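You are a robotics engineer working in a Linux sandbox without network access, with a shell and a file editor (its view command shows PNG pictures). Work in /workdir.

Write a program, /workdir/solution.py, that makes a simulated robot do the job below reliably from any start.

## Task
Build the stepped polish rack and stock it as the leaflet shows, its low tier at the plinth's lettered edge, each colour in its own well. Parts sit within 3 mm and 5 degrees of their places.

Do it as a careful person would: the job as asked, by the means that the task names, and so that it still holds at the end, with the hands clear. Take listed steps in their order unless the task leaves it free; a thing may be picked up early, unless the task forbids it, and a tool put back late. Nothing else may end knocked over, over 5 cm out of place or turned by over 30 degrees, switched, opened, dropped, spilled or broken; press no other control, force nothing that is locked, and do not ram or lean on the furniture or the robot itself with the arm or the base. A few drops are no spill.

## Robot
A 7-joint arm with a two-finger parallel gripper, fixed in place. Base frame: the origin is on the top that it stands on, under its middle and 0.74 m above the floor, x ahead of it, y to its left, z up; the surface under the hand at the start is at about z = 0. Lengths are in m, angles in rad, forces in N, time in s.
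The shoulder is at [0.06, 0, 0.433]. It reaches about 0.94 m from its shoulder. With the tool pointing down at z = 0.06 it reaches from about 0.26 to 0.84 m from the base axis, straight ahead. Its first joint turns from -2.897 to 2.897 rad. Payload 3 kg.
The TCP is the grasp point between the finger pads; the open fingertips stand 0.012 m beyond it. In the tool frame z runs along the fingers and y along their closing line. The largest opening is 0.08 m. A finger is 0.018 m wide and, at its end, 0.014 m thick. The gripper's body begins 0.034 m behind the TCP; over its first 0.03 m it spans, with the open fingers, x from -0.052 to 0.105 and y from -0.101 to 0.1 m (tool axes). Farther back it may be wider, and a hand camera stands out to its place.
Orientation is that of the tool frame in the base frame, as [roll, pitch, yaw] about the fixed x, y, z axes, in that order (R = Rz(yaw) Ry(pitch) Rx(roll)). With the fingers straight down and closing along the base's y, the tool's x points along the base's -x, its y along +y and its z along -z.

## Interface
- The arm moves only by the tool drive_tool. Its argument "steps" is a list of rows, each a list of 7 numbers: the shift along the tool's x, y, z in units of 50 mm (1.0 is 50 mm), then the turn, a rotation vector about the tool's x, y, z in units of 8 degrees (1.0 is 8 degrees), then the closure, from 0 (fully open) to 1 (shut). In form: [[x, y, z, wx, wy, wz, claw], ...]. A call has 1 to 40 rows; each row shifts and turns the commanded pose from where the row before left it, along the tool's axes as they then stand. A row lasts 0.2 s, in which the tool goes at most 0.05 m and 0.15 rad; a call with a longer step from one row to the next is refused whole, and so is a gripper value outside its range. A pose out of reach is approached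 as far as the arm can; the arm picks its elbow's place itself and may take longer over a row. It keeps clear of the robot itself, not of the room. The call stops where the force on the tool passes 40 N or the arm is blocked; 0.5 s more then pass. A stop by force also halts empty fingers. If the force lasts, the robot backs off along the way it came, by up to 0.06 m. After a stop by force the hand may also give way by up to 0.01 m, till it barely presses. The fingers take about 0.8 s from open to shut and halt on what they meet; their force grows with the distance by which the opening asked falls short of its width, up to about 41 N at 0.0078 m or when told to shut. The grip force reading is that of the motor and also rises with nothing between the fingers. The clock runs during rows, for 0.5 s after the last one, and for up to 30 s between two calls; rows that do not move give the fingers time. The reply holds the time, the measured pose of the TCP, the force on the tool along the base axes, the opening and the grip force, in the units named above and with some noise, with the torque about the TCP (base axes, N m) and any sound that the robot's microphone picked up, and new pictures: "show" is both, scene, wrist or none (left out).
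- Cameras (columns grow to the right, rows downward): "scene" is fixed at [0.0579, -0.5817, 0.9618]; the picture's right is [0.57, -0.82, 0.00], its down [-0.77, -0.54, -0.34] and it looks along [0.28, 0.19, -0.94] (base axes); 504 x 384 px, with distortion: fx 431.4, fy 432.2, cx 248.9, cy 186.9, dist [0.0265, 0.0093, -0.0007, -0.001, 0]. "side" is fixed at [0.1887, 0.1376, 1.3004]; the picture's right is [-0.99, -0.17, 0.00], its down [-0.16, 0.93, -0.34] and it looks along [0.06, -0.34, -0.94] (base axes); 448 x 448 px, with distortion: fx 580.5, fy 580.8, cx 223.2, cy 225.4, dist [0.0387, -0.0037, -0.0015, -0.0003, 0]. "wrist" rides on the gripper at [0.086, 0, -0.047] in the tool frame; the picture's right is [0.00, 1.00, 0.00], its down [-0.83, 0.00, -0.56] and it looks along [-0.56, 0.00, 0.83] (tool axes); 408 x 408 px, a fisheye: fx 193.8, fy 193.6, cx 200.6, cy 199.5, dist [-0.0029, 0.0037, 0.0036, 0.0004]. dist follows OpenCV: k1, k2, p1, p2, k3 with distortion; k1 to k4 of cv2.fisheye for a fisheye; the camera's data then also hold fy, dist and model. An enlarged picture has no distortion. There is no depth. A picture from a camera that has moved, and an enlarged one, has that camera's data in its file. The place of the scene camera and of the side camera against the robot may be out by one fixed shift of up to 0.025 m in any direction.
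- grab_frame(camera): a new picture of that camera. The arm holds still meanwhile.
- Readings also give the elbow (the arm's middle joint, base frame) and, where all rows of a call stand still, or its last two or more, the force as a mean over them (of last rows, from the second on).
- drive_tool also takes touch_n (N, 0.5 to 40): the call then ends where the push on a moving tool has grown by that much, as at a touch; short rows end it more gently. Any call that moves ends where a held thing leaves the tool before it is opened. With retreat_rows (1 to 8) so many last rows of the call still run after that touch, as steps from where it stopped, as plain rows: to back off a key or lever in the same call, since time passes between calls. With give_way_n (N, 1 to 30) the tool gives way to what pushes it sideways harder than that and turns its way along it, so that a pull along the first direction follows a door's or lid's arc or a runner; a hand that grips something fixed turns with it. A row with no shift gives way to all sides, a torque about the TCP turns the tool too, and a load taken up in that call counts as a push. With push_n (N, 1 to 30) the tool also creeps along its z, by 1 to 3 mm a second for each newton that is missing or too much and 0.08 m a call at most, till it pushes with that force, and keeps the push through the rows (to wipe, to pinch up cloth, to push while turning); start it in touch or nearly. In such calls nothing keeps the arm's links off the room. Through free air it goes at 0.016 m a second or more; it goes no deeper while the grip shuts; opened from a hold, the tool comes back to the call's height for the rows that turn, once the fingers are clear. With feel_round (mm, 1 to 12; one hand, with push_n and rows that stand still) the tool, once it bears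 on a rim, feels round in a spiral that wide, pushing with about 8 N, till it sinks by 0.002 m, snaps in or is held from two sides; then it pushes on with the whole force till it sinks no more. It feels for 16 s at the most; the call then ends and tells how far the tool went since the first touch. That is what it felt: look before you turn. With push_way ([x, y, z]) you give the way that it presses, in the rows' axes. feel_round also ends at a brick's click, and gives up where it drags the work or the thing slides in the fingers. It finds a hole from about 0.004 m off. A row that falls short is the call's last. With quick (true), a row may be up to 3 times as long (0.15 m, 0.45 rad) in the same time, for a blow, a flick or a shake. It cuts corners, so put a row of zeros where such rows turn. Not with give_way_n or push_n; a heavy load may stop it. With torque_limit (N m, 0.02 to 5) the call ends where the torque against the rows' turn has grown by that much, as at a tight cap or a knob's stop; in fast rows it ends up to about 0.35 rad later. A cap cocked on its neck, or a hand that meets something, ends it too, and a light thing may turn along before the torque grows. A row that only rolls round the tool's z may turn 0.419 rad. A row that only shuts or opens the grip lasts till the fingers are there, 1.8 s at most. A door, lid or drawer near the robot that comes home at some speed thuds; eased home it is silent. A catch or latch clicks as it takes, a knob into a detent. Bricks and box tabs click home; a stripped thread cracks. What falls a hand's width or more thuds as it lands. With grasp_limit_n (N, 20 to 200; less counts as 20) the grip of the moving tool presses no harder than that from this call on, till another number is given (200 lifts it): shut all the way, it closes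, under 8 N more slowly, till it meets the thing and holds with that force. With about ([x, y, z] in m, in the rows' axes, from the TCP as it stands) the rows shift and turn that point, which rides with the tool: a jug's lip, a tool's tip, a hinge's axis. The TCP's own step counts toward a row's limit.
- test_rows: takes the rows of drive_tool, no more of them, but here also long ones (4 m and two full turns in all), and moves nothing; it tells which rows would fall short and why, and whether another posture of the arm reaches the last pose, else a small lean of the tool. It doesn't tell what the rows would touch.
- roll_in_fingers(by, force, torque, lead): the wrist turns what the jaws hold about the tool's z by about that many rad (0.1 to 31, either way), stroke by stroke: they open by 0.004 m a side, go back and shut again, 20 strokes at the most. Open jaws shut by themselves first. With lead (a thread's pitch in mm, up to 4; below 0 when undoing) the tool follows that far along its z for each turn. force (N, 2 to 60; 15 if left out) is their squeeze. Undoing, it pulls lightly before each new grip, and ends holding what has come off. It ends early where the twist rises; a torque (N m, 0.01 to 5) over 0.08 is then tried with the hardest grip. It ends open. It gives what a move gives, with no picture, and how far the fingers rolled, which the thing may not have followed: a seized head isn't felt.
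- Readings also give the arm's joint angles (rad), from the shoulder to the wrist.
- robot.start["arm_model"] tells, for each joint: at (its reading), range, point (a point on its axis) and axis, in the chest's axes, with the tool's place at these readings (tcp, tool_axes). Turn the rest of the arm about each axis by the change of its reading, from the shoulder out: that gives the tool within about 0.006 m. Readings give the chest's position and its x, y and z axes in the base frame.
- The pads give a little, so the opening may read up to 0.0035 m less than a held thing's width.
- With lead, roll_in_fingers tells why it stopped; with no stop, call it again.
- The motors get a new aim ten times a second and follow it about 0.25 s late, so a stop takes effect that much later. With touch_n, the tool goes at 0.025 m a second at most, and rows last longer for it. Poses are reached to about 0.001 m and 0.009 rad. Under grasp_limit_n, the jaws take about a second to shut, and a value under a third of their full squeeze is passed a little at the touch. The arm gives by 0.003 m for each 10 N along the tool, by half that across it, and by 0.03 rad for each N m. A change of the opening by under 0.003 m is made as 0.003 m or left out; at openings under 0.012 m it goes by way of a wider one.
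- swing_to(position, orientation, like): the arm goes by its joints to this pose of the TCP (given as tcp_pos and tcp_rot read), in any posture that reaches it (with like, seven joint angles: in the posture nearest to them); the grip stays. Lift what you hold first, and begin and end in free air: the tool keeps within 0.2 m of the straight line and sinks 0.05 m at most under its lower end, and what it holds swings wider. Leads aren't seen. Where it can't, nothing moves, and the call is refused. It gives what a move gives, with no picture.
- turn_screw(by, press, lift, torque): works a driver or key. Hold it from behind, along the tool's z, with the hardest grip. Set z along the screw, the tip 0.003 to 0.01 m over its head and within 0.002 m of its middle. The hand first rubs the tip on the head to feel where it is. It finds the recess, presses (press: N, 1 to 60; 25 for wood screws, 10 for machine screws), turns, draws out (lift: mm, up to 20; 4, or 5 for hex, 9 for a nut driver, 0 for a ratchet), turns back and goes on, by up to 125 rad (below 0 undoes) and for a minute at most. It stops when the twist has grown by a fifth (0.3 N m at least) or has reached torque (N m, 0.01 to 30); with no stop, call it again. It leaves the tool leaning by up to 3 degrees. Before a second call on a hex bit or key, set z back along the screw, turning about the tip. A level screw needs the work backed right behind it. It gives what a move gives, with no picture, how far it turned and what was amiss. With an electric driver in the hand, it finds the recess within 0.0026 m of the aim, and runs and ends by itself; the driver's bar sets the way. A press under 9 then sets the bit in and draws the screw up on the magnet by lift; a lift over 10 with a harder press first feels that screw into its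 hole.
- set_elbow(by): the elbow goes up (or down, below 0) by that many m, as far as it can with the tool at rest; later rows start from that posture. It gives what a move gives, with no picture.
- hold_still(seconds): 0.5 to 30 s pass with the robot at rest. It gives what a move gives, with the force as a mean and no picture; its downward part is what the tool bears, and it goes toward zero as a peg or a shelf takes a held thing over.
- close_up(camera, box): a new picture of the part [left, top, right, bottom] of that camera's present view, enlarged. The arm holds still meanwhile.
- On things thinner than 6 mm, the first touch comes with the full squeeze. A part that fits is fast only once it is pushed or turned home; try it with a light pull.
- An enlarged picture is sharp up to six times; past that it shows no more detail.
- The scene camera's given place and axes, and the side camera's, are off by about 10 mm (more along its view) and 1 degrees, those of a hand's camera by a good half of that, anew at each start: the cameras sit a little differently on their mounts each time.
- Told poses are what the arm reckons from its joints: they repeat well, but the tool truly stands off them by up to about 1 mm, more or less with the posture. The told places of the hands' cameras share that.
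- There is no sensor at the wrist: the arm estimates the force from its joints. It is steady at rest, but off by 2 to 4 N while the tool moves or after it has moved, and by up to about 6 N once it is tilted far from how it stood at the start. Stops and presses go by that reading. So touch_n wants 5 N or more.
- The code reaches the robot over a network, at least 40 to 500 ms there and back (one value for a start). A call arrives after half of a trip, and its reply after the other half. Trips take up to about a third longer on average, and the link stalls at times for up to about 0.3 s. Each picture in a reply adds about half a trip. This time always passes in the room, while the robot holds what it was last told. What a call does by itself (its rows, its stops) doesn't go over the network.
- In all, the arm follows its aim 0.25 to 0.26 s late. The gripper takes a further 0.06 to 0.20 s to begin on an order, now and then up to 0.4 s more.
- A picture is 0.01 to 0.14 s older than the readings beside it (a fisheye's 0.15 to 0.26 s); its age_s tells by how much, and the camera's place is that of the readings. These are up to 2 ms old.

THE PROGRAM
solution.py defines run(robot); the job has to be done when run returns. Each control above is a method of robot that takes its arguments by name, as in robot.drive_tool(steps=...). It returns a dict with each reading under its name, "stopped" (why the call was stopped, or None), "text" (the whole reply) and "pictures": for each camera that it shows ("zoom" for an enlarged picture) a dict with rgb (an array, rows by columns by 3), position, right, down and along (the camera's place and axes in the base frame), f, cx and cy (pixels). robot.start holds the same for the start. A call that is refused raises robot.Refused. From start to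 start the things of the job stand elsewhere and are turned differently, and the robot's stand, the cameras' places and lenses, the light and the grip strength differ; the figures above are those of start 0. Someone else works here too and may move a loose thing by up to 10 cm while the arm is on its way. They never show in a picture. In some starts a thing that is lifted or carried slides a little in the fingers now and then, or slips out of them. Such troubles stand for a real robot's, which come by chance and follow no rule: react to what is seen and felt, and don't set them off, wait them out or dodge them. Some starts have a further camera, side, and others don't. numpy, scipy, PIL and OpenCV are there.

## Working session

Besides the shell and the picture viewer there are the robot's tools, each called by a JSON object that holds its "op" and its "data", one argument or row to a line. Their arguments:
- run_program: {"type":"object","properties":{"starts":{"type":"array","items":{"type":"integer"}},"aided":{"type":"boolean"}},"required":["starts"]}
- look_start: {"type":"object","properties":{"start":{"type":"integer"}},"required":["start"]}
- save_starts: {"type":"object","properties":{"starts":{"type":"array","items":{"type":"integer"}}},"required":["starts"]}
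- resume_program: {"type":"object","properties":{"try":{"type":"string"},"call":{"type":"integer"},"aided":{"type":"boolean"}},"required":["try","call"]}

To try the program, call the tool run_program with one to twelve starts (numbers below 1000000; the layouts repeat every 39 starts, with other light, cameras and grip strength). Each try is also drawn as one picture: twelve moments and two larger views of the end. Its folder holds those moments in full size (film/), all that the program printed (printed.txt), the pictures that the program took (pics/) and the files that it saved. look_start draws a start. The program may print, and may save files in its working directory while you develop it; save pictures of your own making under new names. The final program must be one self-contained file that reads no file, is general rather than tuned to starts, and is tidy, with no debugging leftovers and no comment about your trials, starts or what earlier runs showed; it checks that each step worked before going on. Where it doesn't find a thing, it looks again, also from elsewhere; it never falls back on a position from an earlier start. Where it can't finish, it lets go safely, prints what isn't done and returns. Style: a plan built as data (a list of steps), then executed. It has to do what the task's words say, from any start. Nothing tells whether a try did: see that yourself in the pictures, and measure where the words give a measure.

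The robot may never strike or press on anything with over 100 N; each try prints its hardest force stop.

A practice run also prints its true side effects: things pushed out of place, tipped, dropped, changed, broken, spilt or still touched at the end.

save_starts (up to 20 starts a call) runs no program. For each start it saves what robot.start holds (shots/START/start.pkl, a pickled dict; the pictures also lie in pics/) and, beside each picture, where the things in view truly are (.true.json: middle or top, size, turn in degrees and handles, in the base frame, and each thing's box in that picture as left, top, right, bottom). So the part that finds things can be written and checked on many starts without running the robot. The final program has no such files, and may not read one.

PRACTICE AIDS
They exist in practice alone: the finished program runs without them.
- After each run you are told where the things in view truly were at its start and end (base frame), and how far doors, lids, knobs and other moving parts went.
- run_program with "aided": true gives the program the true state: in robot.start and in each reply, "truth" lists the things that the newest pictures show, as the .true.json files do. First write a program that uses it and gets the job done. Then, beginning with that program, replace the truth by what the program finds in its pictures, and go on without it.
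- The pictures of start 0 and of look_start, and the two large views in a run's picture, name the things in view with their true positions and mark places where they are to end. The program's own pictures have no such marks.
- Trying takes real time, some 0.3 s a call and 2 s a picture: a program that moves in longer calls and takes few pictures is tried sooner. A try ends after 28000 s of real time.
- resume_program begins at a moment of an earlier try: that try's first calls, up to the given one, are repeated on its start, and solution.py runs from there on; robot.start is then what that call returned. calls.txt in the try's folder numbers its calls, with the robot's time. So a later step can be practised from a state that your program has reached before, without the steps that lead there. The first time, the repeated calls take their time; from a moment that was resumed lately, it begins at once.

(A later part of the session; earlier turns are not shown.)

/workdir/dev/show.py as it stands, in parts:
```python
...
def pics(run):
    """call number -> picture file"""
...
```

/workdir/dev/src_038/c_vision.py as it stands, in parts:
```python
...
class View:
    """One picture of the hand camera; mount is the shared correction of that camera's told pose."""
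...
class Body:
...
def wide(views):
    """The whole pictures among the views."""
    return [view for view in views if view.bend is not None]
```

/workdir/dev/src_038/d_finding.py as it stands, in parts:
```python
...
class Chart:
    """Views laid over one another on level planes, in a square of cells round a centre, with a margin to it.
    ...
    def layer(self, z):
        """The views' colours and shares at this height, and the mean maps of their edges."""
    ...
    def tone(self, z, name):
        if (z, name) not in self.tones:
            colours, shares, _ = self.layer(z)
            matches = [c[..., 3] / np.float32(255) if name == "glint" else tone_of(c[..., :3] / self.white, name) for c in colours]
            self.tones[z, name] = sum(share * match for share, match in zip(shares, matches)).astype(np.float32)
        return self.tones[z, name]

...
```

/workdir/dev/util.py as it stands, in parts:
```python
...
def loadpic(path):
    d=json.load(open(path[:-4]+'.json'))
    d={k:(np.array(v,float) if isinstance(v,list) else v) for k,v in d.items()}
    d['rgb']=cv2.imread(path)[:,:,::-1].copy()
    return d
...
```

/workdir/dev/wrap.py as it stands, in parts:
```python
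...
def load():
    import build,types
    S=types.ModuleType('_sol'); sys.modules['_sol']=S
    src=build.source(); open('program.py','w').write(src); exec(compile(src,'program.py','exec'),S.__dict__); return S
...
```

View /workdir/view/a.png

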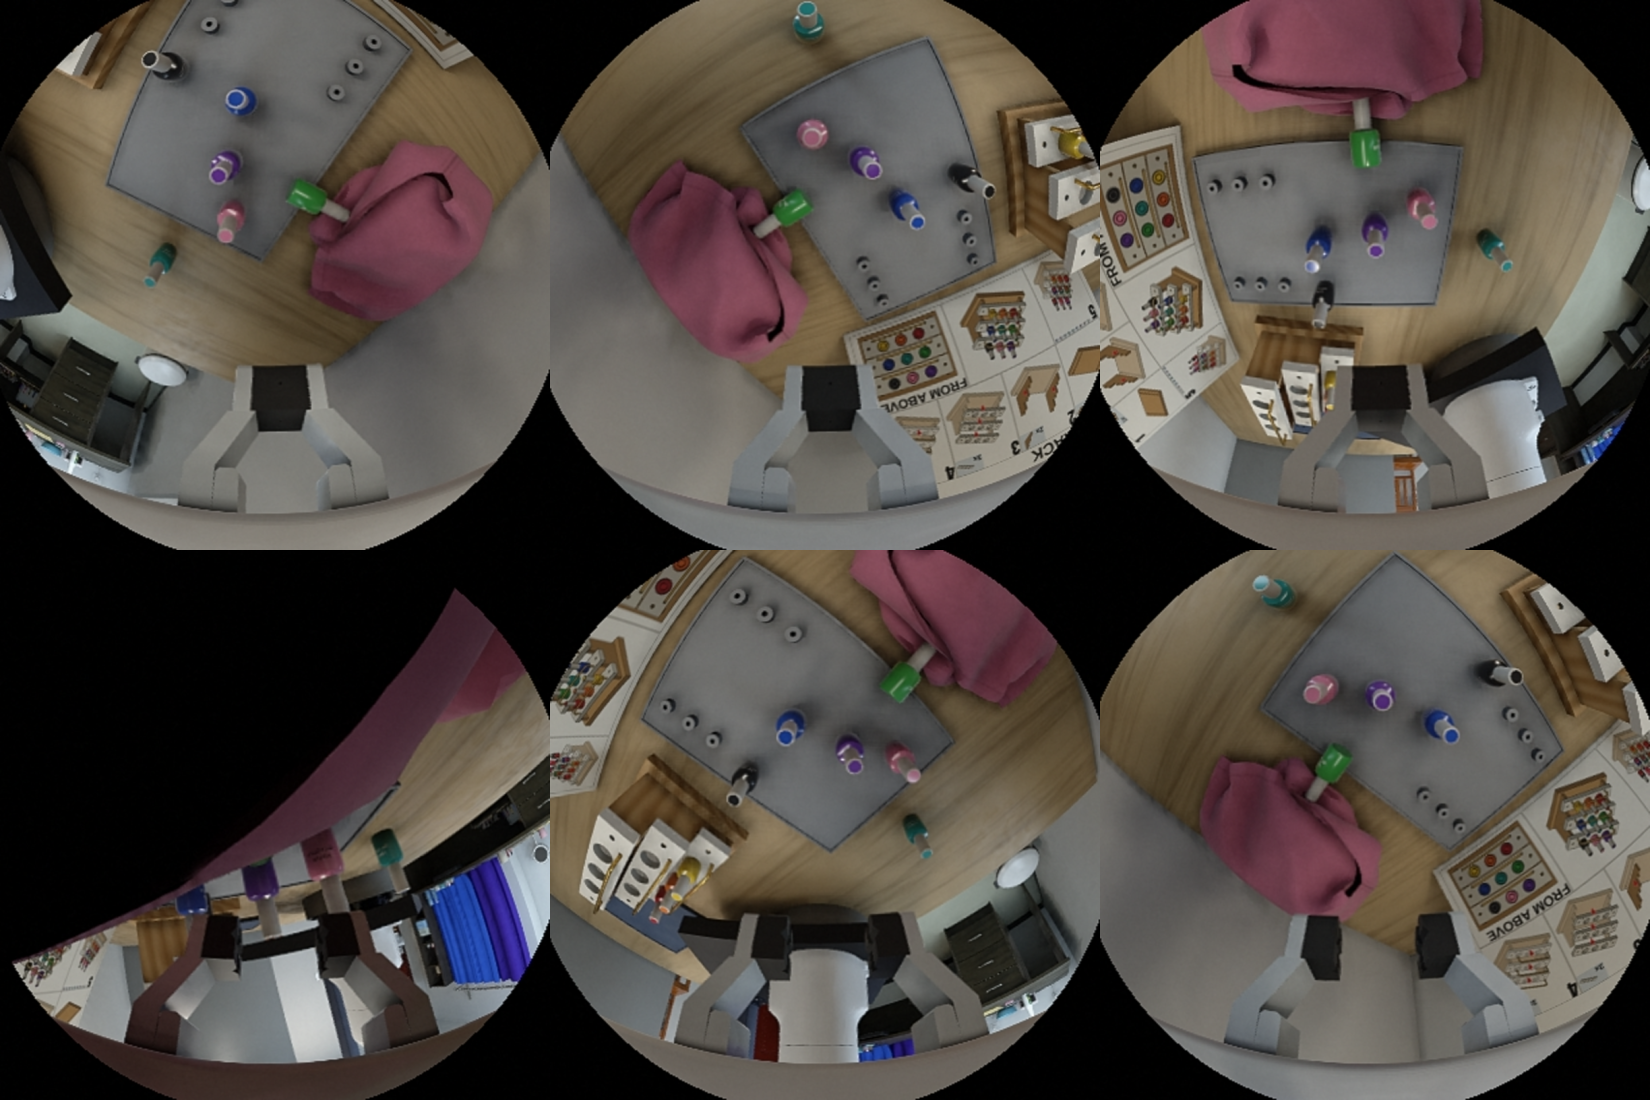

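```bash
cd /workdir && cat src/d_finding.py; sed -n 1,110p src/c_vision.py
```

```text
# ---------------------------------------------------------------- finding things

# Tones by hue and its leeway (degrees), range of saturation, and range of log brightness against a tier's white.
TONES = {"red": (31, 11, (0.5, 9), (-9, 9)), "orange": (55, 8, (0.58, 9), (-9, 9)), "yellow": (83, 9, (0.46, 9), (-9, 9)),
         "green": (157, 22, (0.25, 9), (-9, 9)), "teal": (-154, 18, (0.28, 9), (-9, 9)), "blue": (-108, 15, (0.47, 9), (-9, 9)),
         "purple": (-59, 18, (0.28, 9), (-9, 9)), "pink": (3, 18, (0.17, 0.5), (-0.85, 9)), "black": (0, 999, (-9, 0.25), (-9, -1.2)),
         "wood": (68, 14, (0.22, 9), (-9, 9)), "brass": (75, 14, (0.2, 9), (-0.9, 9)), "white": (0, 999, (-9, 0.17), (-0.6, 9))}
CELL = 2.5 * MM
THIRDS = np.full((1, 3), 1 / 3)


def tone_of(rgb, name):
    """How well colours, with white at one, match a tone: from 0 to 1."""
    def within(value, limits, softness):
        return np.clip(0.5 + np.minimum(value - limits[0], limits[1] - value) / softness, 0, 1)

    hue, leeway, saturation, brightness = TONES[name]
    red, green, blue = np.moveaxis(np.log(rgb + 0.03), -1, 0)
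    a, b = (red - green) / math.sqrt(2), (red + green - 2 * blue) / math.sqrt(6)
    return (within(wrap(np.arctan2(b, a) - hue * DEG) / DEG, (-leeway, leeway), 8) * within(np.hypot(a, b), saturation, 0.14)
            * within((red + green + blue) / 3, brightness, 0.35))


def glint(view):
    """Where a whole picture shows something narrow that is yellower than its surroundings, as brass is even on wood."""
    red, green, blue = np.moveaxis(np.log(cv2.GaussianBlur(view.image, (0, 0), 1.0) + 14), -1, 0)
    yellow = cv2.morphologyEx(green - blue - 0.3 * (red - green), cv2.MORPH_TOPHAT, cv2.getStructuringElement(cv2.MORPH_ELLIPSE, (13, 13)))
    return cv2.dilate(np.clip(yellow / 0.2 - 0.3, 0, 1) * view.open, np.ones((3, 3)))


class Chart:
    """Views laid over one another on level planes, in a square of cells round a centre, with a margin to it.
    A place may be hidden by known bodies in some of the views without loss."""

    def __init__(self, views, centre, reach, white, margin=0.14, known=()):
        self.views, self.white = views, np.float32(white)
        self.count, self.margin = int(2 * reach / CELL), int(margin / CELL)
        self.corner = np.asarray(centre[:2]) - reach
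        self.layers, self.tones = {}, {}
        self.masks, self.pictures = [], [np.dstack([view.rgb, np.uint8(255 * glint(view))]) for view in views]
        for view in views:
            pixels = np.stack(np.meshgrid(*(np.arange(0.5, side, 2) for side in view.size)), -1)
            far = carry(view.pose, 2 * view.rays(pixels.reshape(-1, 2)))
            shown = view.framed(pixels) & (view.clear(far) == 1).reshape(pixels.shape[:2])
            maps = [ndimage.binary_erosion(shown, iterations=2, border_value=1), 2 * view.clear(far, known).reshape(shown.shape)]
            self.masks.append(np.dstack([cv2.resize(np.float32(part), tuple(view.size)) for part in maps] + [view.open]))

    def layer(self, z):
        """The views' colours and shares at this height, and the mean maps of their edges."""
        if z not in self.layers:
            steps = np.arange(-self.margin, self.count + self.margin) * CELL
            points = np.stack(np.meshgrid(self.corner[0] + steps, self.corner[1] + steps, [z], indexing="ij"), -1)[:, :, 0]
            colours, shares, edges, whole = [], [], 0, 0
            for view, mask, picture in zip(self.views, self.masks, self.pictures):
                pixels = view.pixels(points).astype(np.float32)
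                sight = view.pose[:3, 3] - points
                sharpness = np.clip(view.focal[0] * CELL * sight[..., 2] / dot(sight, sight), 0, 1.5).astype(np.float32)
                shown, depth, fresh = cv2.split(cv2.remap(mask, pixels, None, cv2.INTER_LINEAR))
                whole = whole + shown * sharpness ** 2
                shares.append(shown * sharpness ** 2 * (dot(sight, sight) < (depth + 0.006) ** 2))
                smooth = cv2.GaussianBlur(picture, (0, 0), max(0.3, 0.3 * view.focal[0] * CELL / max(sight[0, 0, 2], 0.05)))
                colours.append(cv2.remap(smooth, pixels, None, cv2.INTER_LINEAR))
                gx, gy = np.gradient(cv2.GaussianBlur(np.log(colours[-1][..., :3] / self.white + 0.1), (0, 0), 0.6), axis=(0, 1))
                lx, ly, xx, yy, xy = (cv2.transform(part, THIRDS) for part in (gx, gy, gx * gx, gy * gy, gx * gy))
                size, energy = np.sqrt(lx * lx + ly * ly + 0.1 ** 2), xx + yy + 0.05 ** 2
                edges = edges + shares[-1] * fresh * np.array([lx / size, ly / size, (xx - yy) / energy, 2 * xy / energy])
            total = np.maximum(sum(shares), 0.6 * whole) + 0.1
            self.layers[z] = colours, [(share / total).astype(np.float16) for share in shares], edges / total
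        return self.layers[z]

    def tone(self, z, name):
        if (z, name) not in self.tones:
            colours, shares, _ = self.layer(z)
            matches = [c[..., 3] / np.float32(255) if name == "glint" else tone_of(c[..., :3] / self.white, name) for c in colours]
            self.tones[z, name] = sum(share * match for share, match in zip(shares, matches)).astype(np.float32)
        return self.tones[z, name]

    def sweep(self, shape, rest, colour, count):
        """The count likeliest poses of a shape that rests in this way, with their scores."""
        def height(point):
            return round((point[2] + TRAY_FLOOR / 2) / 0.004) * 0.004

        above = carry(inverse(rest), EZ * 10)
        points, tangents, bright, weight, _ = shape.edges(above)
        steepest = 0.1 if np.abs(rest[2, :3]).max() > 0.999 else 0.85
        keep = np.flatnonzero((np.abs(tangents @ rest[2, :3]) < steepest) & (weight > 0) & (clear_share(points, above, shape.screens, 0.5 * MM) == 1))
        keep = keep[::max(1, len(keep) // 50)]
        worth = (0.3 if shape is BOTTLE else 0.6 if shape.patches else 1.0) * weight[keep] / weight[keep].sum()
        points, spin_flat = carry(rest, points[keep]), rest[0, :3] + 1j * rest[1, :3]
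        terms = []
        for point, along, lit, w in zip(points, tangents[keep] @ spin_flat, bright[keep] @ spin_flat, worth):
            maps, across = self.layer(height(point))[2], 1j * along / abs(along)
            pair, phase, power = (maps[:2], across * np.sign((lit / across).real), 1) if lit else (maps[2:], across ** 2, 2)
            terms += [(point, pair[0], w * phase, power), (point, pair[1], -1j * w * phase, power)]
        for point, tone, w in shape.patches:
            point = carry(rest, point)
            terms.append((point, self.tone(height(np.maximum(point, 0)), colour if tone == "polish" else tone), w, 0))
        points, charts, phases, powers = zip(*terms)
        spots, phases, powers = np.array(points) @ (1, 1j, 0) / CELL, np.array(phases), np.array(powers)
        radius = np.linalg.norm(carry(rest, shape.corners)[:, :2], axis=1).max()
        yaws = [0.0] if radius < 0.02 else np.linspace(0, 2 * math.pi, int(2 * math.pi * radius / 0.006), endpoint=False)
        best, best_yaw = np.zeros((2, self.count, self.count), np.float32)
        for yaw in yaws:
            spun = np.round(spots * np.exp(1j * yaw)) + self.margin * (1 + 1j)
            cells = np.clip([spun.real, spun.imag], 0, 2 * self.margin).astype(int).T.tolist()
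            score = np.zeros_like(best)
            for (i, j), chart, w in zip(cells, charts, (phases * np.exp(1j * yaw * powers)).real.tolist()):
                cv2.scaleAdd(chart[i:i + self.count, j:j + self.count], w, score, score)
            best_yaw[score > best] = yaw
            best = np.maximum(best, score)
        peaks = np.argwhere((best == cv2.dilate(best, np.ones((13, 13)))) & (best > 0.1))
        peaks = sorted(map(tuple, peaks), key=lambda peak: -best[peak])[:count]
        return [(level(*(self.corner + np.array(peak) * CELL), 0, best_yaw[peak]) @ rest, float(best[peak])) for peak in peaks]


def upright(body, shifts, turns):
    """Lets a body move about the upright axes through its middle."""
    return Freedom([body], shift(*body.place), spread(shifts, turns))


def overlap(body, others):
    """Whether so much of a body lies within others that it cannot be a thing of its own."""
    points = carry(body.pose, body.shape.samples[::3, :3])
    balls = np.c_[points, np.zeros(len(points))][:, None]
    fellows = [b for b in others if b.shape is body.shape]
    return any(np.mean(Solids([(b.pose, b.shape.solids) for b in group]).gap_to_balls(balls) < near) > share
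               for group, near, share in ((others, 3 * MM, 0.5), (fellows, MM, 0.3)))


def colour_share(bottle, views, scene, white):
    """How much of what shows of a bottle's belly has its colour."""
    points = carry(bottle.pose, np.vstack([circle(0.0105, z, 12) for z in (0.012, 0.026)]))
    screens = [b for b in scene if b is not bottle] + [Body(Shape("cap", BOTTLE.screens[1::2]), bottle.pose)]
    shown = np.vstack([view.colours(view.pixels(points))[view.sees(points, screens)] for view in views])
    return tone_of(shown / white, bottle.colour).sum() / (len(shown) + 1)


# ---------------------------------------------------------------- pictures

MOUNT = shift(0.0858, 0, -0.0474) @ np.array(
    [[0, -0.8271, -0.5620, 0], [1, 0, 0, 0], [0, -0.5620, 0.8271, 0], [0, 0, 0, 1]])


def hand_outline(opening):
    """Boxes in the tool's axes that hide things from the hand camera."""
    boxes = [box((-0.04, 0.0185), (-0.11, 0.11), (-0.1, -0.034))]
    for sign in (1, -1):
        inner = opening / 2 - 0.002
        boxes.append(box((-0.011, 0.011), (sign * inner, sign * (inner + 0.018)), (-0.012, 0.014)))
        boxes.append(box((-0.012, 0.012), (sign * (inner + 0.002), sign * (inner + 0.024)), (-0.022, -0.006)))
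        boxes.append(box((-0.013, 0.013), (sign * (inner + 0.002), sign * (inner + 0.03)), (-0.05, -0.016)))
    return boxes


def clear_share(points, eye, boxes, slack=0.0):
    """What share of the way from eye to each point lies before any of the boxes."""
    boxes, way = np.array(boxes), points - eye
    way = np.where(np.abs(way) < 1e-9, 1e-9, way)[:, None]
    low, high = (boxes[:, 0] + slack - eye) / way, (boxes[:, 1] - slack - eye) / way
    enter, leave = np.minimum(low, high).max(2), np.maximum(low, high).min(2)
    return enter.min(1, initial=1.0, where=(enter < leave) & (leave > 0))


class View:
    """One picture of the hand camera; mount is the shared correction of that camera's told pose."""

    def __init__(self, picture, opening, mount):
        axes = np.array([picture["right"], picture["down"], picture["along"]], float).T
        left, _, right = np.linalg.svd(axes)
        self.told = shift(*picture["position"])
        self.told[:3, :3] = left @ right
        self.tool = self.told @ inverse(MOUNT)
        self.mount = mount
        self.sag = np.eye(4)
        self.rgb = np.asarray(picture["rgb"])
        self.image = self.rgb.astype(np.float32)
        self.size = np.array(self.rgb.shape[1::-1])
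        self.focal = np.array([picture["f"], picture.get("fy", picture["f"])], float)
        self.centre = np.array([picture["cx"], picture["cy"]], float) - 0.5
        self.bend = np.array(picture["dist"], float) if picture.get("model") == "fisheye" else None
        self.screens = [(self.tool, hand_outline(opening), 0.0)]
        self.open = np.ones(self.rgb.shape[:2], np.uint8)

    @property
    def pose(self):
        return self.told @ self.sag @ self.mount.pose

    def _spread(self, angle):
        return 1 + np.polyval(np.r_[self.bend[::-1], 0], angle ** 2)

    def pixels(self, points):
        local = carry(inverse(self.pose), points)
        if self.bend is None:
            flat = local[..., :2] / np.maximum(local[..., 2:], 1e-6)
        else:
            across = np.linalg.norm(local[..., :2], axis=-1, keepdims=True) + 1e-12
            angle = np.arctan2(across, local[..., 2:])
            flat = local[..., :2] / across * angle * self._spread(np.minimum(angle, 1.3))
        return flat * self.focal + self.centre

    def rays(self, pixels):
        """Unit directions in the camera's axes."""
        flat = (np.asarray(pixels, float) - self.centre) / self.focal
        if self.bend is None:
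            return unit(np.concatenate([flat, np.ones_like(flat[..., :1])], -1))
        spread = np.linalg.norm(flat, axis=-1, keepdims=True) + 1e-12
        angle = spread
        for _ in range(5):
            angle = spread / self._spread(angle)
        return np.concatenate([flat / spread * np.sin(angle), np.cos(angle)], -1)

    def framed(self, pixels, border=3):
        inside = ((pixels > border) & (pixels < self.size - 1 - border)).all(-1)
        if self.bend is not None:
            inside &= np.linalg.norm(pixels - self.centre, axis=-1) < 0.515 * self.size[0] - border
        return inside

    def clear(self, points, bodies=()):
        """What share of the way to each point lies before the hand and the bodies."""
        eye, shares = self.pose[:3, 3], 1.0
        for pose, boxes, slack in self.screens + [(b.pose, b.shape.screens, 0.5 * MM) for b in bodies]:
            back = inverse(pose)
            shares = np.minimum(shares, clear_share(carry(back, points), carry(back, eye), boxes, slack))
        return shares

    def sees(self, points, bodies=()):
        """Which points show in the picture."""
        pixels = self.pixels(points)
        seen = self.framed(pixels)
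        seen[seen] = self.open[tuple(pixels[seen, ::-1].round().astype(int).T)]
        seen[seen] = self.clear(points[seen], bodies) == 1
        return seen

    def screened(self, pose, shape):
        """The same view without what lies behind or just beside a part at a pose."""
        view = copy.copy(self)
        view.screens = self.screens + [(pose, shape.solids, -1.5 * MM)]
        return view

    def unexplained(self, bodies):
        """The same view without the edges and the round portions of known bodies."""
        view, eye = copy.copy(self), self.pose[:3, 3]
        view.open = self.open.copy()
        for body in bodies:
            points, tangents = body.shape.edges(carry(inverse(body.pose), eye))[:2]
```

```bash
cd /workdir && ls shots | head -50 | tr '\n' ' '; python3 - <<'E'
import cv2,glob,numpy as np
ims=[]
for s in range(0,39,2):
    f=glob.glob(f'/workdir/shots/{s}/**/*scene*.png',recursive=True)
    if f: ims.append(cv2.resize(cv2.imread(f[0]),(403,307)))
print(len(ims))
ims=ims[:20]
while len(ims)%4: ims.append(ims[0]*0)
cv2.imwrite('/workdir/view/b.png',np.vstack([np.hstack(ims[i:i+4]) for i in range(0,len(ims),4)]))
E
```

```text
0 1 10 11 12 13 14 15 16 17 18 19 2 20 21 22 23 24 25 26 27 28 29 3 30 31 32 33 34 35 36 37 38 39 4 5 6 7 8 9 20
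```

View /workdir/view/b.png

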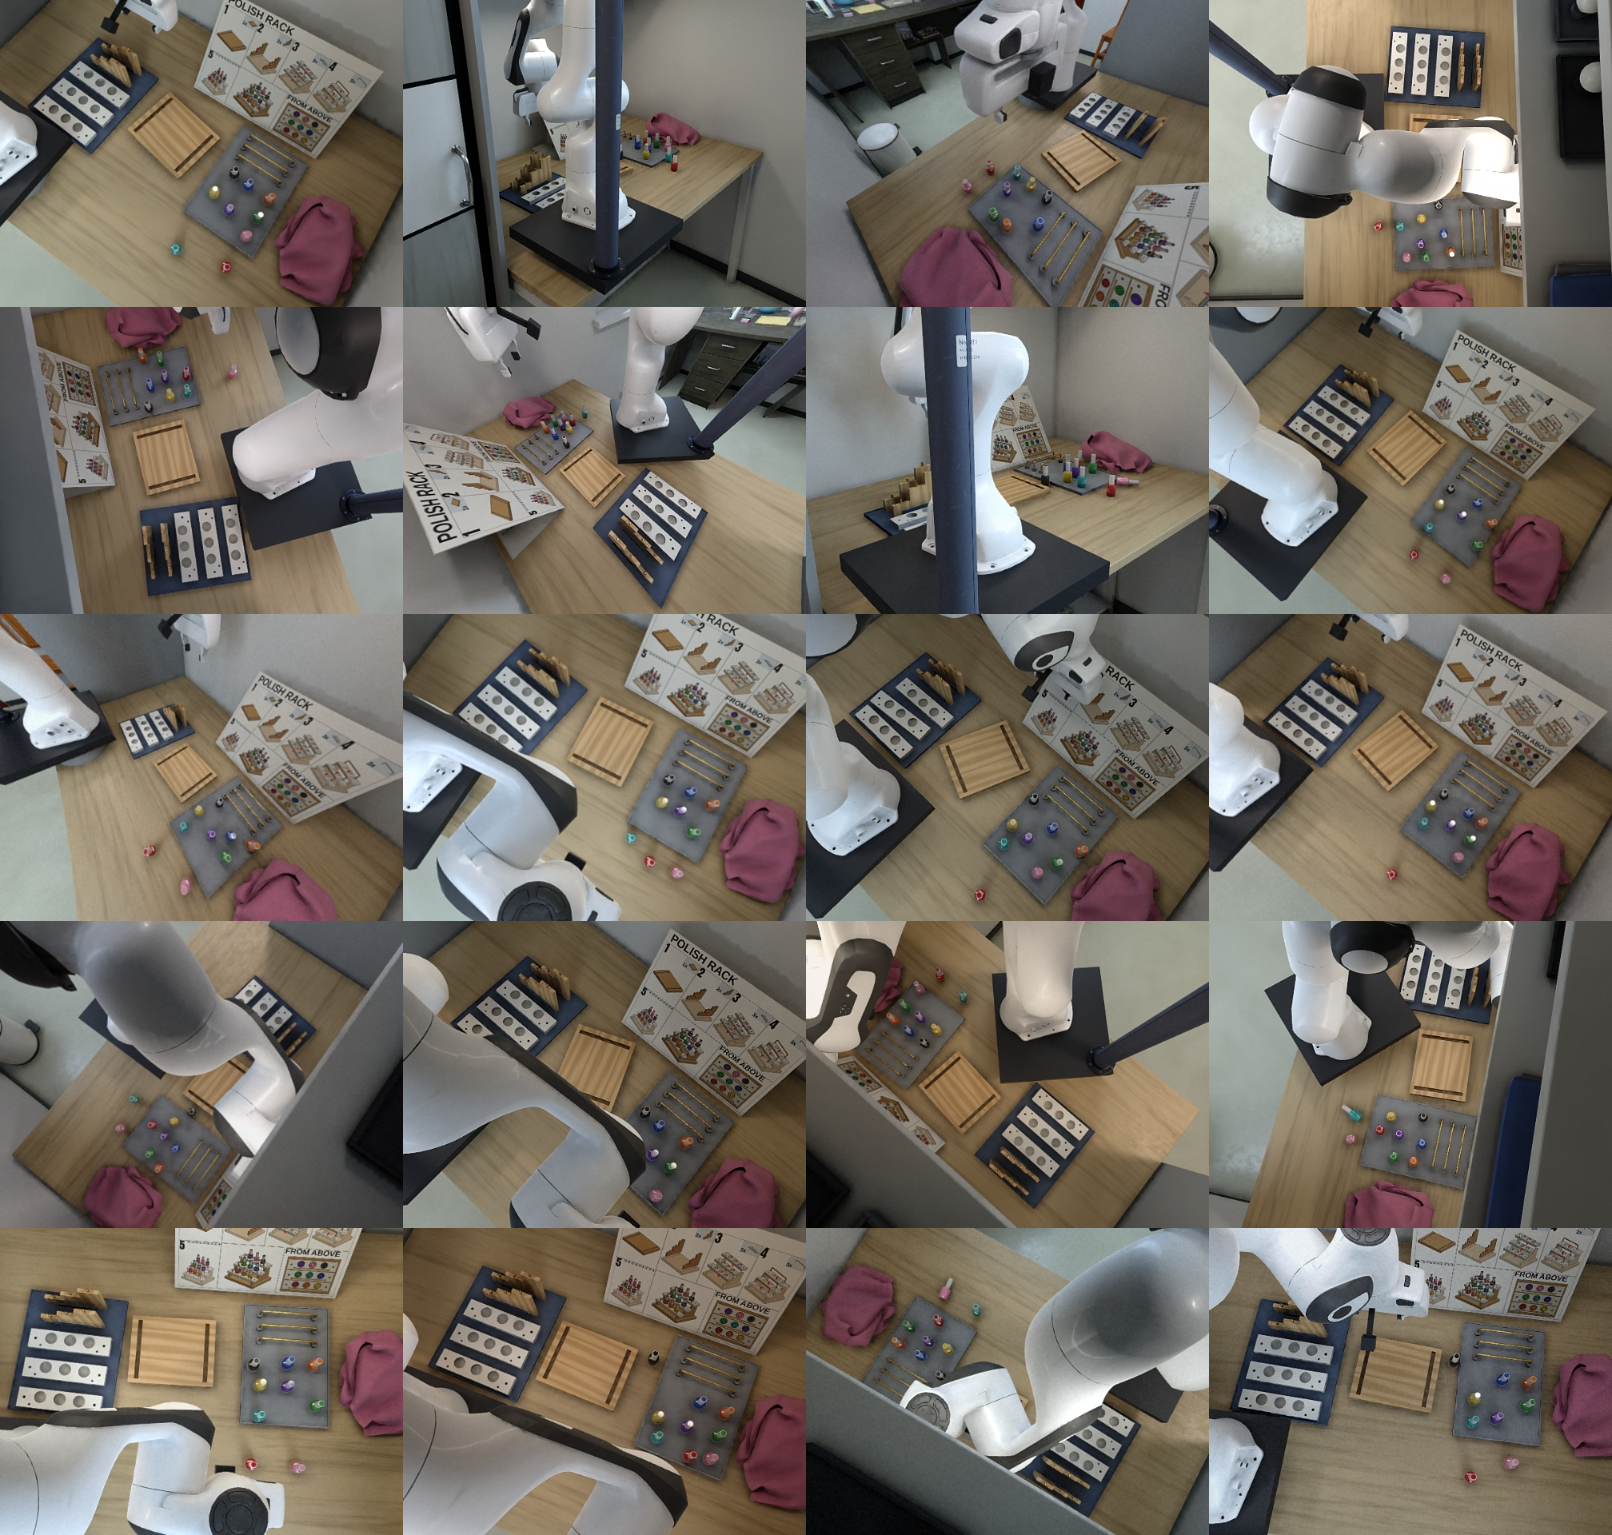

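```bash
cd /workdir && sed -n 1,117p src/a_geometry.py | grep -n "^def \|^class " ; grep -n "class Shape" -A42 src/b_shapes.py; grep -n "class Body" -A32 src/b_shapes.py src/c_vision.py | cut -d- -f3- | head -50; cat dev/lab.py; grep -n "def snapshot\|def restore" -A22 dev/wrap.py | head -70
```

```text
19:def shift(x=0.0, y=0.0, z=0.0):
25:def turn(rotvec):
31:def level(x, y, z, yaw):
35:def inverse(pose):
42:def carry(pose, points):
46:def nudge(six):
51:def offset(pose, other):
57:def gap(pose, other):
62:def yaw_of(pose):
66:def unit(vectors):
70:def dot(a, b):
74:def heading(angle):
78:def wrap(angle):
82:def box(x, y, z):
87:class Solids:
5:class Shape:
6-    """A thing in its own axes: boxes that enclose it, boxes that block the view, the edges it is known by, the ways
7-    it usually rests, those it may lie flat after a fall, those it may lean on other things, its holder, and the
8-    form of it that is fitted from close by. After a fall it is sought by its clue, about which it has these settings."""
9-
10-    def __init__(self, name, solids, screens=None):
11-        self.name = name
12-        self.solids = solids
13-        self.screens = solids if screens is None else screens
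14-        self.body = Solids([(np.eye(4), solids)])
15-        self.samples = np.zeros((0, 17))
16-        self.patches = []
17-        self.rests, self.falls, self.leans, self.holder, self.close = [np.eye(4)], [], [], None, self
18-        self.clue, self.settings = self, [np.eye(4)]
19-        self.corners = np.array([corner for solid in solids for corner in itertools.product(*solid.T)])
20-        self.middle = (self.corners.min(0) + self.corners.max(0)) / 2
21-
22-    def underside(self, pose):
23-        return carry(pose, self.corners)[:, 2].min()
24-
25-    def lowered(self, pose, floor=0.0):
26-        """The pose moved up or down till the shape just touches a floor."""
27-        return shift(z=floor - self.underside(pose)) @ pose
28-
29-    def include(self, other, place):
30-        """Takes in the edges of another shape that stands at a place."""
31-        self.samples = np.vstack([self.samples, other.samples + np.r_[place, np.zeros(14)]])
32-
33-    def patch(self, points, tone, weight):
34-        """Points that show this tone, or with a weight below zero, that lie beside the thing and don't."""
35-        self.patches += [(np.array(point, float), tone, weight / len(points)) for point in points]
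36-
37-    def _add(self, points, tangents, outward=0.0, bright=0.0, radius=0.0, weight=1.0, flank=0.0, tinted=0.0, arc=0.0):
38-        rows = np.zeros((len(points), 17))
39-        rows[:, 0:3], rows[:, 3:6], rows[:, 6:9], rows[:, 9:12] = points, tangents, outward, bright
40-        rows[:, 12:16], rows[:, 16] = (radius, weight, flank, tinted), arc
41-        self.samples = np.vstack([self.samples, rows])
42-
43-    def line(self, start, end, spacing=2.5 * MM, **kind):
44-        start, end = np.array(start, float), np.array(end, float)
45-        count = max(2, round(np.linalg.norm(end - start) / spacing))
46-        shares = (np.arange(count)[:, None] + 0.5) / count
47-        self._add(start + shares * (end - start), unit(end - start), **kind)
src/c_vision.py:129:class Body:
    shape: Shape
    pose: np.ndarray
    colour: str = ""
    support: float = 0.0
    evidence: float = 0.0
    views: tuple = ()
    astray: bool = False
    lead: np.ndarray = None

    @property
    def place(self):
        return carry(self.pose, self.shape.middle)

    @property
    def merit(self):
        """How clearly the views speak for the body: its support above that of chance, weighed by the evidence."""
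        return (self.support - 0.3) * math.sqrt(self.evidence)

    @property
    def lean(self):
        return math.acos(np.clip(self.pose[2, 2], -1, 1))

    @property
    def holders(self):
        """The holder on its tray that a loose part of this kind stands in, if it is upright."""
        return [Body(self.shape.holder, self.pose)] if self.shape.holder and self.pose[2, 2] > 0.99 and not self.astray else []


@dataclass(eq=False)
class Freedom:
    """Bodies that move as one about a frame, and how far (six deviations in its axes) they may."""
    bodies: list
import sys; sys.path.insert(0,'/workdir/dev')
import build,os; build.load(os.environ.get('UPTO','z'))
from _sol import *; import _sol; _sol.say=print if os.environ.get("SAY") else (lambda *a:None)
from util import loadpic,glob,save,truth; from mont import mont
np.set_printoptions(precision=2,suppress=True,linewidth=200)
def views_of(run,mount,opening=.08):
    fs=[f for f in sorted(glob.glob(f'/workdir/runs/{run}/pics/*.png')) if '000_' not in f]
    return [View(loadpic(f),opening,mount) for f in fs]
def true_bodies(s):
    out=[]
    for t in truth(s):
        sh={'rack plinth':PLINTH,'stepped side':SIDE,'rack tier':TIER,'guard rail':RAIL,'gel polish':BOTTLE}[t['name']]
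        if t['tilt']>20: continue
        out.append(Body(sh,level(*t['centre'][:2],t['foot_top_z'][0],t['yaw']*DEG)))
    return out
def draw(v,bodies,scene,k=2):
    im=cv2.resize(v.rgb,None,fx=k,fy=k,interpolation=cv2.INTER_CUBIC)
    for b in bodies:
        e=trace(v,b,scene,1*MM)
        if e is None: continue
        for a,m,c,s in zip(e['at'],e['miss'],e['clear'],e['scale']):
            ok=c>0.15 and abs(m)<max(.0003,.5/s)
            cv2.circle(im,tuple(int(x) for x in ((a+.5)*k-.5)*16),14,(0,255,0) if ok else (255,0,255),-1,cv2.LINE_AA,4)
    return im[:,:,::-1]
112:def restore(S,robot,path):
113-    """a Job in the state saved at the beginning of an attempt"""
114-    d=pickle.load(open(path,'rb')); SH={s.name:s for s in (S.PLINTH,S.SIDE,S.TIER,S.RAIL,S.BOTTLE,S.LEAFLET,S.SIDE.holder,S.RAIL.holder)}; SH['holder']=S.SIDE.holder; SH['unseen']=S.UNSEEN.shape
115-    B=lambda t:S.Body(SH[t[0]],t[2],t[1],astray=len(t)>3 and t[3])
116-    job=S.Job(robot); b=job.bench
117-    b.loose=[B(t) for t in d['loose']]; b.built={k:B(t) for k,t in d['built'].items()}; b.vacated=[B(t) for t in d['vacated']]; b.fixtures=[B(t) for t in d['fixtures']]
118-    b.white,b.ground=d['white'],d['ground']; b.last_seen={(SH[k[0]],k[1]):v for k,v in d['last_seen'].items()}
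119-    job.arm.mount.pose,job.arm.goal,job.arm.claw=d['mount'],d['goal'],d['claw']
120-    return job
```

```bash
cd /workdir && cat dev/t11.py; ls runs | grep -E "^03[0-8]" | tr '\n' ' '; ls runs/038_start166/*.pkl | head -5; head -30 runs/038_start166/calls.txt | cut -c1-80
```

```text
from lab import *
import time
def bench_for(s):
    B=Bench(); T=true_bodies(s); pl=[b for b in T if b.shape is PLINTH][0]
    B.built['plinth']=pl; B.loose=[b for b in T if b is not pl]
    cols=iter("red orange yellow green teal blue purple pink black".split())
    for b in B.loose:
        if b.shape is BOTTLE: b.colour=next(cols)
    bt=[b for b in B.loose if b.shape is BOTTLE]; S=lambda:Solids([(b.pose,b.shape.solids) for b in B.bodies])
    for c in cols:
        for d in sorted(itertools.product(np.arange(-.12,.13,.02),repeat=2),key=lambda d:np.hypot(*d)):
            p=shift(*np.mean([b.pose[:3,3] for b in bt],0)+(*d,0))
            if S().gap_to(BOTTLE.body,p)>.028 and np.linalg.norm((p[:3,3]-SHOULDER)[:2])>.35: B.loose.append(Body(BOTTLE,p,c)); break
    rot=s in (10,21,28,30)
    r=[b for b in T if b.shape is RAIL]; far=max(r,key=lambda b:b.place[0])
    B.loose.append(Body(LEAFLET,(level(.49,.21,.004,-45*DEG) if rot else level(.505,far.place[1]+.08,.004,-90*DEG))@LEAFLET.rests[0]))
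    d=unit((pl.place-SHOULDER)*(1,1,0)); pl.pose=shift(*d*float(os.environ.get('PUSH',0))*MM)@pl.pose
    B.ground+=[p for b in T for p in carry(b.pose,b.shape.corners)]
    return B
class Fake(Job):
    def __init__(j,B,verbose):
        j.bench=B; j.out=[]; j.verbose=verbose; j.moved=[]; j.grasp=None; j.step=None
        class A: pass
        j.arm=A(); j.arm.joints=np.array([-.3,-.3,0,2.68,0,.76,0]); j.arm.goal=forward(j.arm.joints)[0][0]; j.arm.opening=.08; j.arm.holding=None
    def go(j,pose,joints):
        room,so=j.bench.room(),j.solids()
        try: r=passage(room,so,j.arm.goal,j.arm.joints,pose,joints)
        except Hindrance:
            j.bench.balks.append(pose); j.out.append('HIND')
            if os.environ.get('DUMP'): import pickle; pickle.dump((room,so,j.arm.goal,j.arm.joints,pose,joints),open(os.environ['DUMP'],'wb')); os._exit(0)
            raise
        first=[q for p,q in rises(room,so,j.arm.goal,j.arm.joints) if gap(p[-1],r[0][-1])[0]<1e-6][0]; st=[first]+r[1]; c=room.gap_along(np.vstack([swept(a,b) for a,b in zip(st,st[1:])]),so)
        sg=min(roominess(room,j.solids(LONGEST_SLIDE),p) for p in [*forward(np.vstack([swept(a,b) for a,b in zip(st,st[1:])]))[0],*r[2]]) if j.bench.held else 1
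        j.arm.goal,j.arm.joints=pose,joints
        return '%d%s%s'%(c*1000,'p'*(len(r[1])-1),'N'*int(sg<.002)),min(c,sg+.008)
    def take(j,kind,tr):
        j.arm.opening=tr.grasp.opening; j.c1=j.go(along(tr.take.way,tr.take.pose@tr.grasp.pose)[-1],tr.take.joints); j.tr=tr
        j.bench.pick_up(tr.part); j.grasp=replace(tr.grasp.settled); j.arm.opening=tr.grasp.width
    def lay(j,leg,name):
        tr=j.tr; g=j.grasp; c2=j.go(along(leg.way,leg.pose@g.pose)[-1],leg.joints)
        hg=[j.bench.room().hand_gap(hand(g.opening),l.pose@g.pose)*1000 for l in (tr.take,leg)]
        if j.verbose or tr.cost>5 or min(hg)<2 or min(j.c1[1],c2[1])<.010 or name[0]=='R':
            j.out.append('%s:%.1f+%.1f+%.1f/w%d,%d°/%d,%d/%s,%s'%(name+('[%.0f,%.1f]'%(g.pose[0,3]*1000,g.pose[2,3]*1000-34.5) if g.width<.005 else ''),g.cost,tr.take.cost,tr.put.cost,g.width*1000,round(math.degrees(math.acos(min(1,-g.pose[2,2])))),*hg,j.c1[0],c2[0]))
        p=j.bench.held; j.bench.held=None; p.pose=leg.pose; return p
    def set_down(j,kind,leg): p=j.lay(leg,'R'); j.bench.loose.append(p); p.astray=True; p.pose=at_rest(kind,leg.pose)
    def insert(j,step,leg):
        p=j.lay(leg,step.name[:3] if step.kind is not RAILS else 'r'+step.name[12])
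        if step.kind is TIERS:
            j.bench.held=p; g=j.arm.goal
            def drive(pose,**k): j.out.append('DRAW%.0f'%(gap(pose,j.arm.goal)[0]*1000)); j.arm.goal=pose
            j.arm.drive=drive; j.draw_outward(); j.arm.goal=g; j.bench.held=None; p.pose=j.bench.seat(step)
        j.bench.built[step.name]=p
def simulate(s,verbose=False,B=None,steps=PLAN):
    B=B or bench_for(s); t0=time.time(); j=Fake(B,verbose); j.search=lambda sort:None
    for step in steps:
        parts=[b for b in B.loose if (b.shape,b.colour)==step.sort]
        if not parts: continue
        try:
            for _ in range(6):
                try: j.attempt(step)
                except Hindrance: pass
                if step.name in B.built: break
            else: raise Trouble
        except Trouble:
            j.out.append(step.name+':FAIL'); p=B.held or parts[0]; B.held=None; p.pose=B.seat(step); B.loose=[b for b in B.loose if b is not p]; B.built[step.name]=p
    print(s,'%.0fs'%(time.time()-t0),' '.join(j.out),flush=True)
if __name__=='__main__':
    for s in map(int,sys.argv[1:]): simulate(s,verbose=len(sys.argv)<3)
030_start119 030_start50 030_start52 030_start59 030_start65 030_start85 031_start100 031_start101 031_start103 031_start106 031_start93 031_start96 031_start97 032_start101 033_start101 033_start106 033_start109 033_start110 033_start111 034_start109 035_start112 035_start114 035_start115 035_start116 035_start149 036_start125 036_start128 036_start140 036_start143 036_start147 037_start156 037_start157 037_start159 037_start160 037_start161 038_start162 038_start165 038_start166 038_start168 038_start170 runs/038_start166/calls.pkl
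runs/038_start166/fits.pkl
runs/038_start166/state_0000.pkl
runs/038_start166/state_0046.pkl
runs/038_start166/state_0074.pkl
1 1.3 s drive_tool
2 2.8 s swing_to
3 3.8 s hold_still
4 3.9 s grab_frame
5 20.8 s swing_to
6 21.9 s hold_still
7 21.9 s grab_frame
8 44.2 s swing_to
9 45.3 s hold_still
10 45.4 s grab_frame
11 72.8 s swing_to
12 73.9 s hold_still
13 74.0 s grab_frame
14 74.1 s close_up
15 80.9 s swing_to
16 82.0 s hold_still
17 82.0 s grab_frame
18 82.2 s close_up
19 113.5 s drive_tool
20 121.1 s swing_to
21 122.1 s drive_tool
22 123.2 s hold_still
23 123.2 s grab_frame
24 123.4 s close_up
25 123.5 s close_up
26 124.7 s drive_tool
27 126.3 s drive_tool
28 127.7 s drive_tool
29 128.6 s drive_tool
30 130.0 s drive_tool
```

```bash
cd /workdir/dev && cat > t88.py <<'E'
from show import *
import time
TONES["cloth"]=(5,16,(0.24,9),(-9,9))
ims=[]
runs=sorted(r.split('/')[-1] for r in glob.glob('/workdir/runs/03[0135678]_*'))
for run in runs:
    st=sorted(glob.glob(f'/workdir/runs/{run}/state_*.pkl'))
    if len(st)<2: continue
    d=pickle.load(open(st[1],'rb')); M=Body(None,d['mount']); white=d['white']
    P=pics(run); V=[]
    calls=[l.split() for l in open(f'/workdir/runs/{run}/calls.txt')]
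    end=next(int(c[0]) for c in calls[4:] if c[3]=='drive_tool' and int(c[0])>14)
    V=[View(loadpic(P[n]),.08,M) for n in sorted(P) if n<end]
    V=wide(V)
    t0=time.time()
    ch=Chart(V,d['built']['plinth'][2][:3,3],0.62,white,0)
    out=[]
    for z in (0.04,):
        t=ch.tone(z,'cloth')
        patch=cv2.morphologyEx(np.uint8(t>.5),cv2.MORPH_OPEN,np.ones((15,15)))
        n,lab,stats,_=cv2.connectedComponentsWithStats(patch)
        for k in range(1,n):
            (j,i),(w,h),a=cv2.minAreaRect(cv2.findNonZero(np.uint8(lab==k)))
            rails=[t_[2] for t_ in d['loose'] if t_[0]=='rail']; c=np.mean([r[:3,3] for r in rails],0)
            p=ch.corner+np.array([i,j])*CELL
            out.append('area %.0f cm2 %.0fx%.0f at %.3f %.3f from rails %.0f'%(stats[k,4]*CELL**2*1e4,w*2.5,h*2.5,*p,np.linalg.norm(p-c[:2])*1000))
    print(run,len(V),'%.1fs'%(time.time()-t0),out,flush=True)
    col=sum(c[...,:3]*np.float32(s)[...,None] for c,s in zip(*ch.layer(0.04)[:2]))
    im=np.uint8(np.clip(col,0,255))[:,:,::-1].copy(); cs,_=cv2.findContours(patch,cv2.RETR_LIST,cv2.CHAIN_APPROX_NONE); cv2.drawContours(im,cs,-1,(0,255,0),2)
    ims.append(cv2.resize(im,(275,275),interpolation=cv2.INTER_AREA))
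while len(ims)%6: ims.append(ims[0]*0)
cv2.imwrite('/workdir/view/a.png',np.vstack([np.hstack(ims[i:i+6]) for i in range(0,len(ims),6)]))
E
rm -f ../view/a.png; OMP_NUM_THREADS=1 python3 t88.py
```

```text
030_start119 5 0.7s ['area 360 cm2 190x222 at 0.324 -0.860 from rails 249']
030_start50 6 0.9s ['area 413 cm2 240x202 at 0.298 -0.608 from rails 256']
030_start52 5 0.7s ['area 309 cm2 174x225 at 0.325 -0.810 from rails 246']
030_start59 6 0.8s ['area 392 cm2 242x205 at 0.295 -0.610 from rails 259']
030_start65 5 0.7s ['area 435 cm2 250x212 at 0.295 -0.709 from rails 259']
030_start85 8 1.1s ['area 404 cm2 248x198 at 0.294 -0.756 from rails 254']
031_start100 5 0.7s ['area 385 cm2 238x195 at 0.301 -0.756 from rails 254']
031_start101 6 0.8s ['area 414 cm2 242x202 at 0.299 -0.609 from rails 258']
031_start103 5 0.7s ['area 297 cm2 155x245 at 0.333 -0.863 from rails 247']
031_start93 5 0.7s ['area 341 cm2 192x229 at 0.311 -0.755 from rails 249']
031_start96 6 0.9s ['area 467 cm2 262x222 at 0.292 -0.862 from rails 264']
031_start97 5 0.7s ['area 425 cm2 242x208 at 0.297 -0.809 from rails 262']
033_start101 6 0.9s ['area 408 cm2 242x202 at 0.299 -0.609 from rails 256']
033_start106 3 0.4s ['area 353 cm2 268x187 at 0.562 -0.142 from rails 239']
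033_start109 5 0.7s ['area 394 cm2 242x198 at 0.299 -0.754 from rails 254']
033_start110 5 0.7s ['area 425 cm2 245x208 at 0.299 -0.809 from rails 257']
033_start111 5 0.7s ['area 396 cm2 245x198 at 0.297 -0.757 from rails 255']
035_start112 5 0.7s ['area 411 cm2 248x200 at 0.299 -0.756 from rails 241']
035_start114 4 0.5s ['area 410 cm2 240x208 at 0.299 -0.709 from rails 257']
035_start115 5 0.7s ['area 428 cm2 248x208 at 0.298 -0.709 from rails 257']
035_start116 10 1.3s ['area 420 cm2 240x220 at 0.298 -0.864 from rails 263']
035_start149 8 1.0s ['area 460 cm2 258x215 at 0.294 -0.805 from rails 252']
036_start125 6 0.7s ['area 426 cm2 248x214 at 0.294 -0.612 from rails 262']
036_start128 3 0.4s ['area 457 cm2 240x240 at 0.295 -0.612 from rails 261']
036_start140 6 0.8s ['area 412 cm2 242x202 at 0.298 -0.609 from rails 257']
036_start143 5 0.6s ['area 437 cm2 250x212 at 0.297 -0.710 from rails 258']
036_start147 5 0.7s ['area 316 cm2 273x166 at 0.561 -0.131 from rails 237']
037_start156 5 0.6s ['area 433 cm2 248x208 at 0.300 -0.809 from rails 257']
037_start157 6 0.8s ['area 424 cm2 246x211 at 0.294 -0.612 from rails 261']
037_start159 5 0.6s ['area 404 cm2 242x202 at 0.299 -0.707 from rails 254']
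037_start160 4 0.5s ['area 421 cm2 250x200 at 0.298 -0.706 from rails 250']
037_start161 8 1.0s ['area 441 cm2 242x220 at 0.286 -0.812 from rails 265']
038_start162 5 0.6s ['area 338 cm2 248x182 at 0.293 -0.499 from rails 260']
038_start165 5 0.6s ['area 419 cm2 245x205 at 0.299 -0.708 from rails 271']
038_start166 5 0.6s ['area 301 cm2 274x173 at 0.563 -0.136 from rails 242']
038_start168 5 0.6s ['area 273 cm2 140x222 at 0.326 -0.863 from rails 250']
038_start170 5 0.6s ['area 311 cm2 188x266 at 0.309 -0.592 from rails 237']
```

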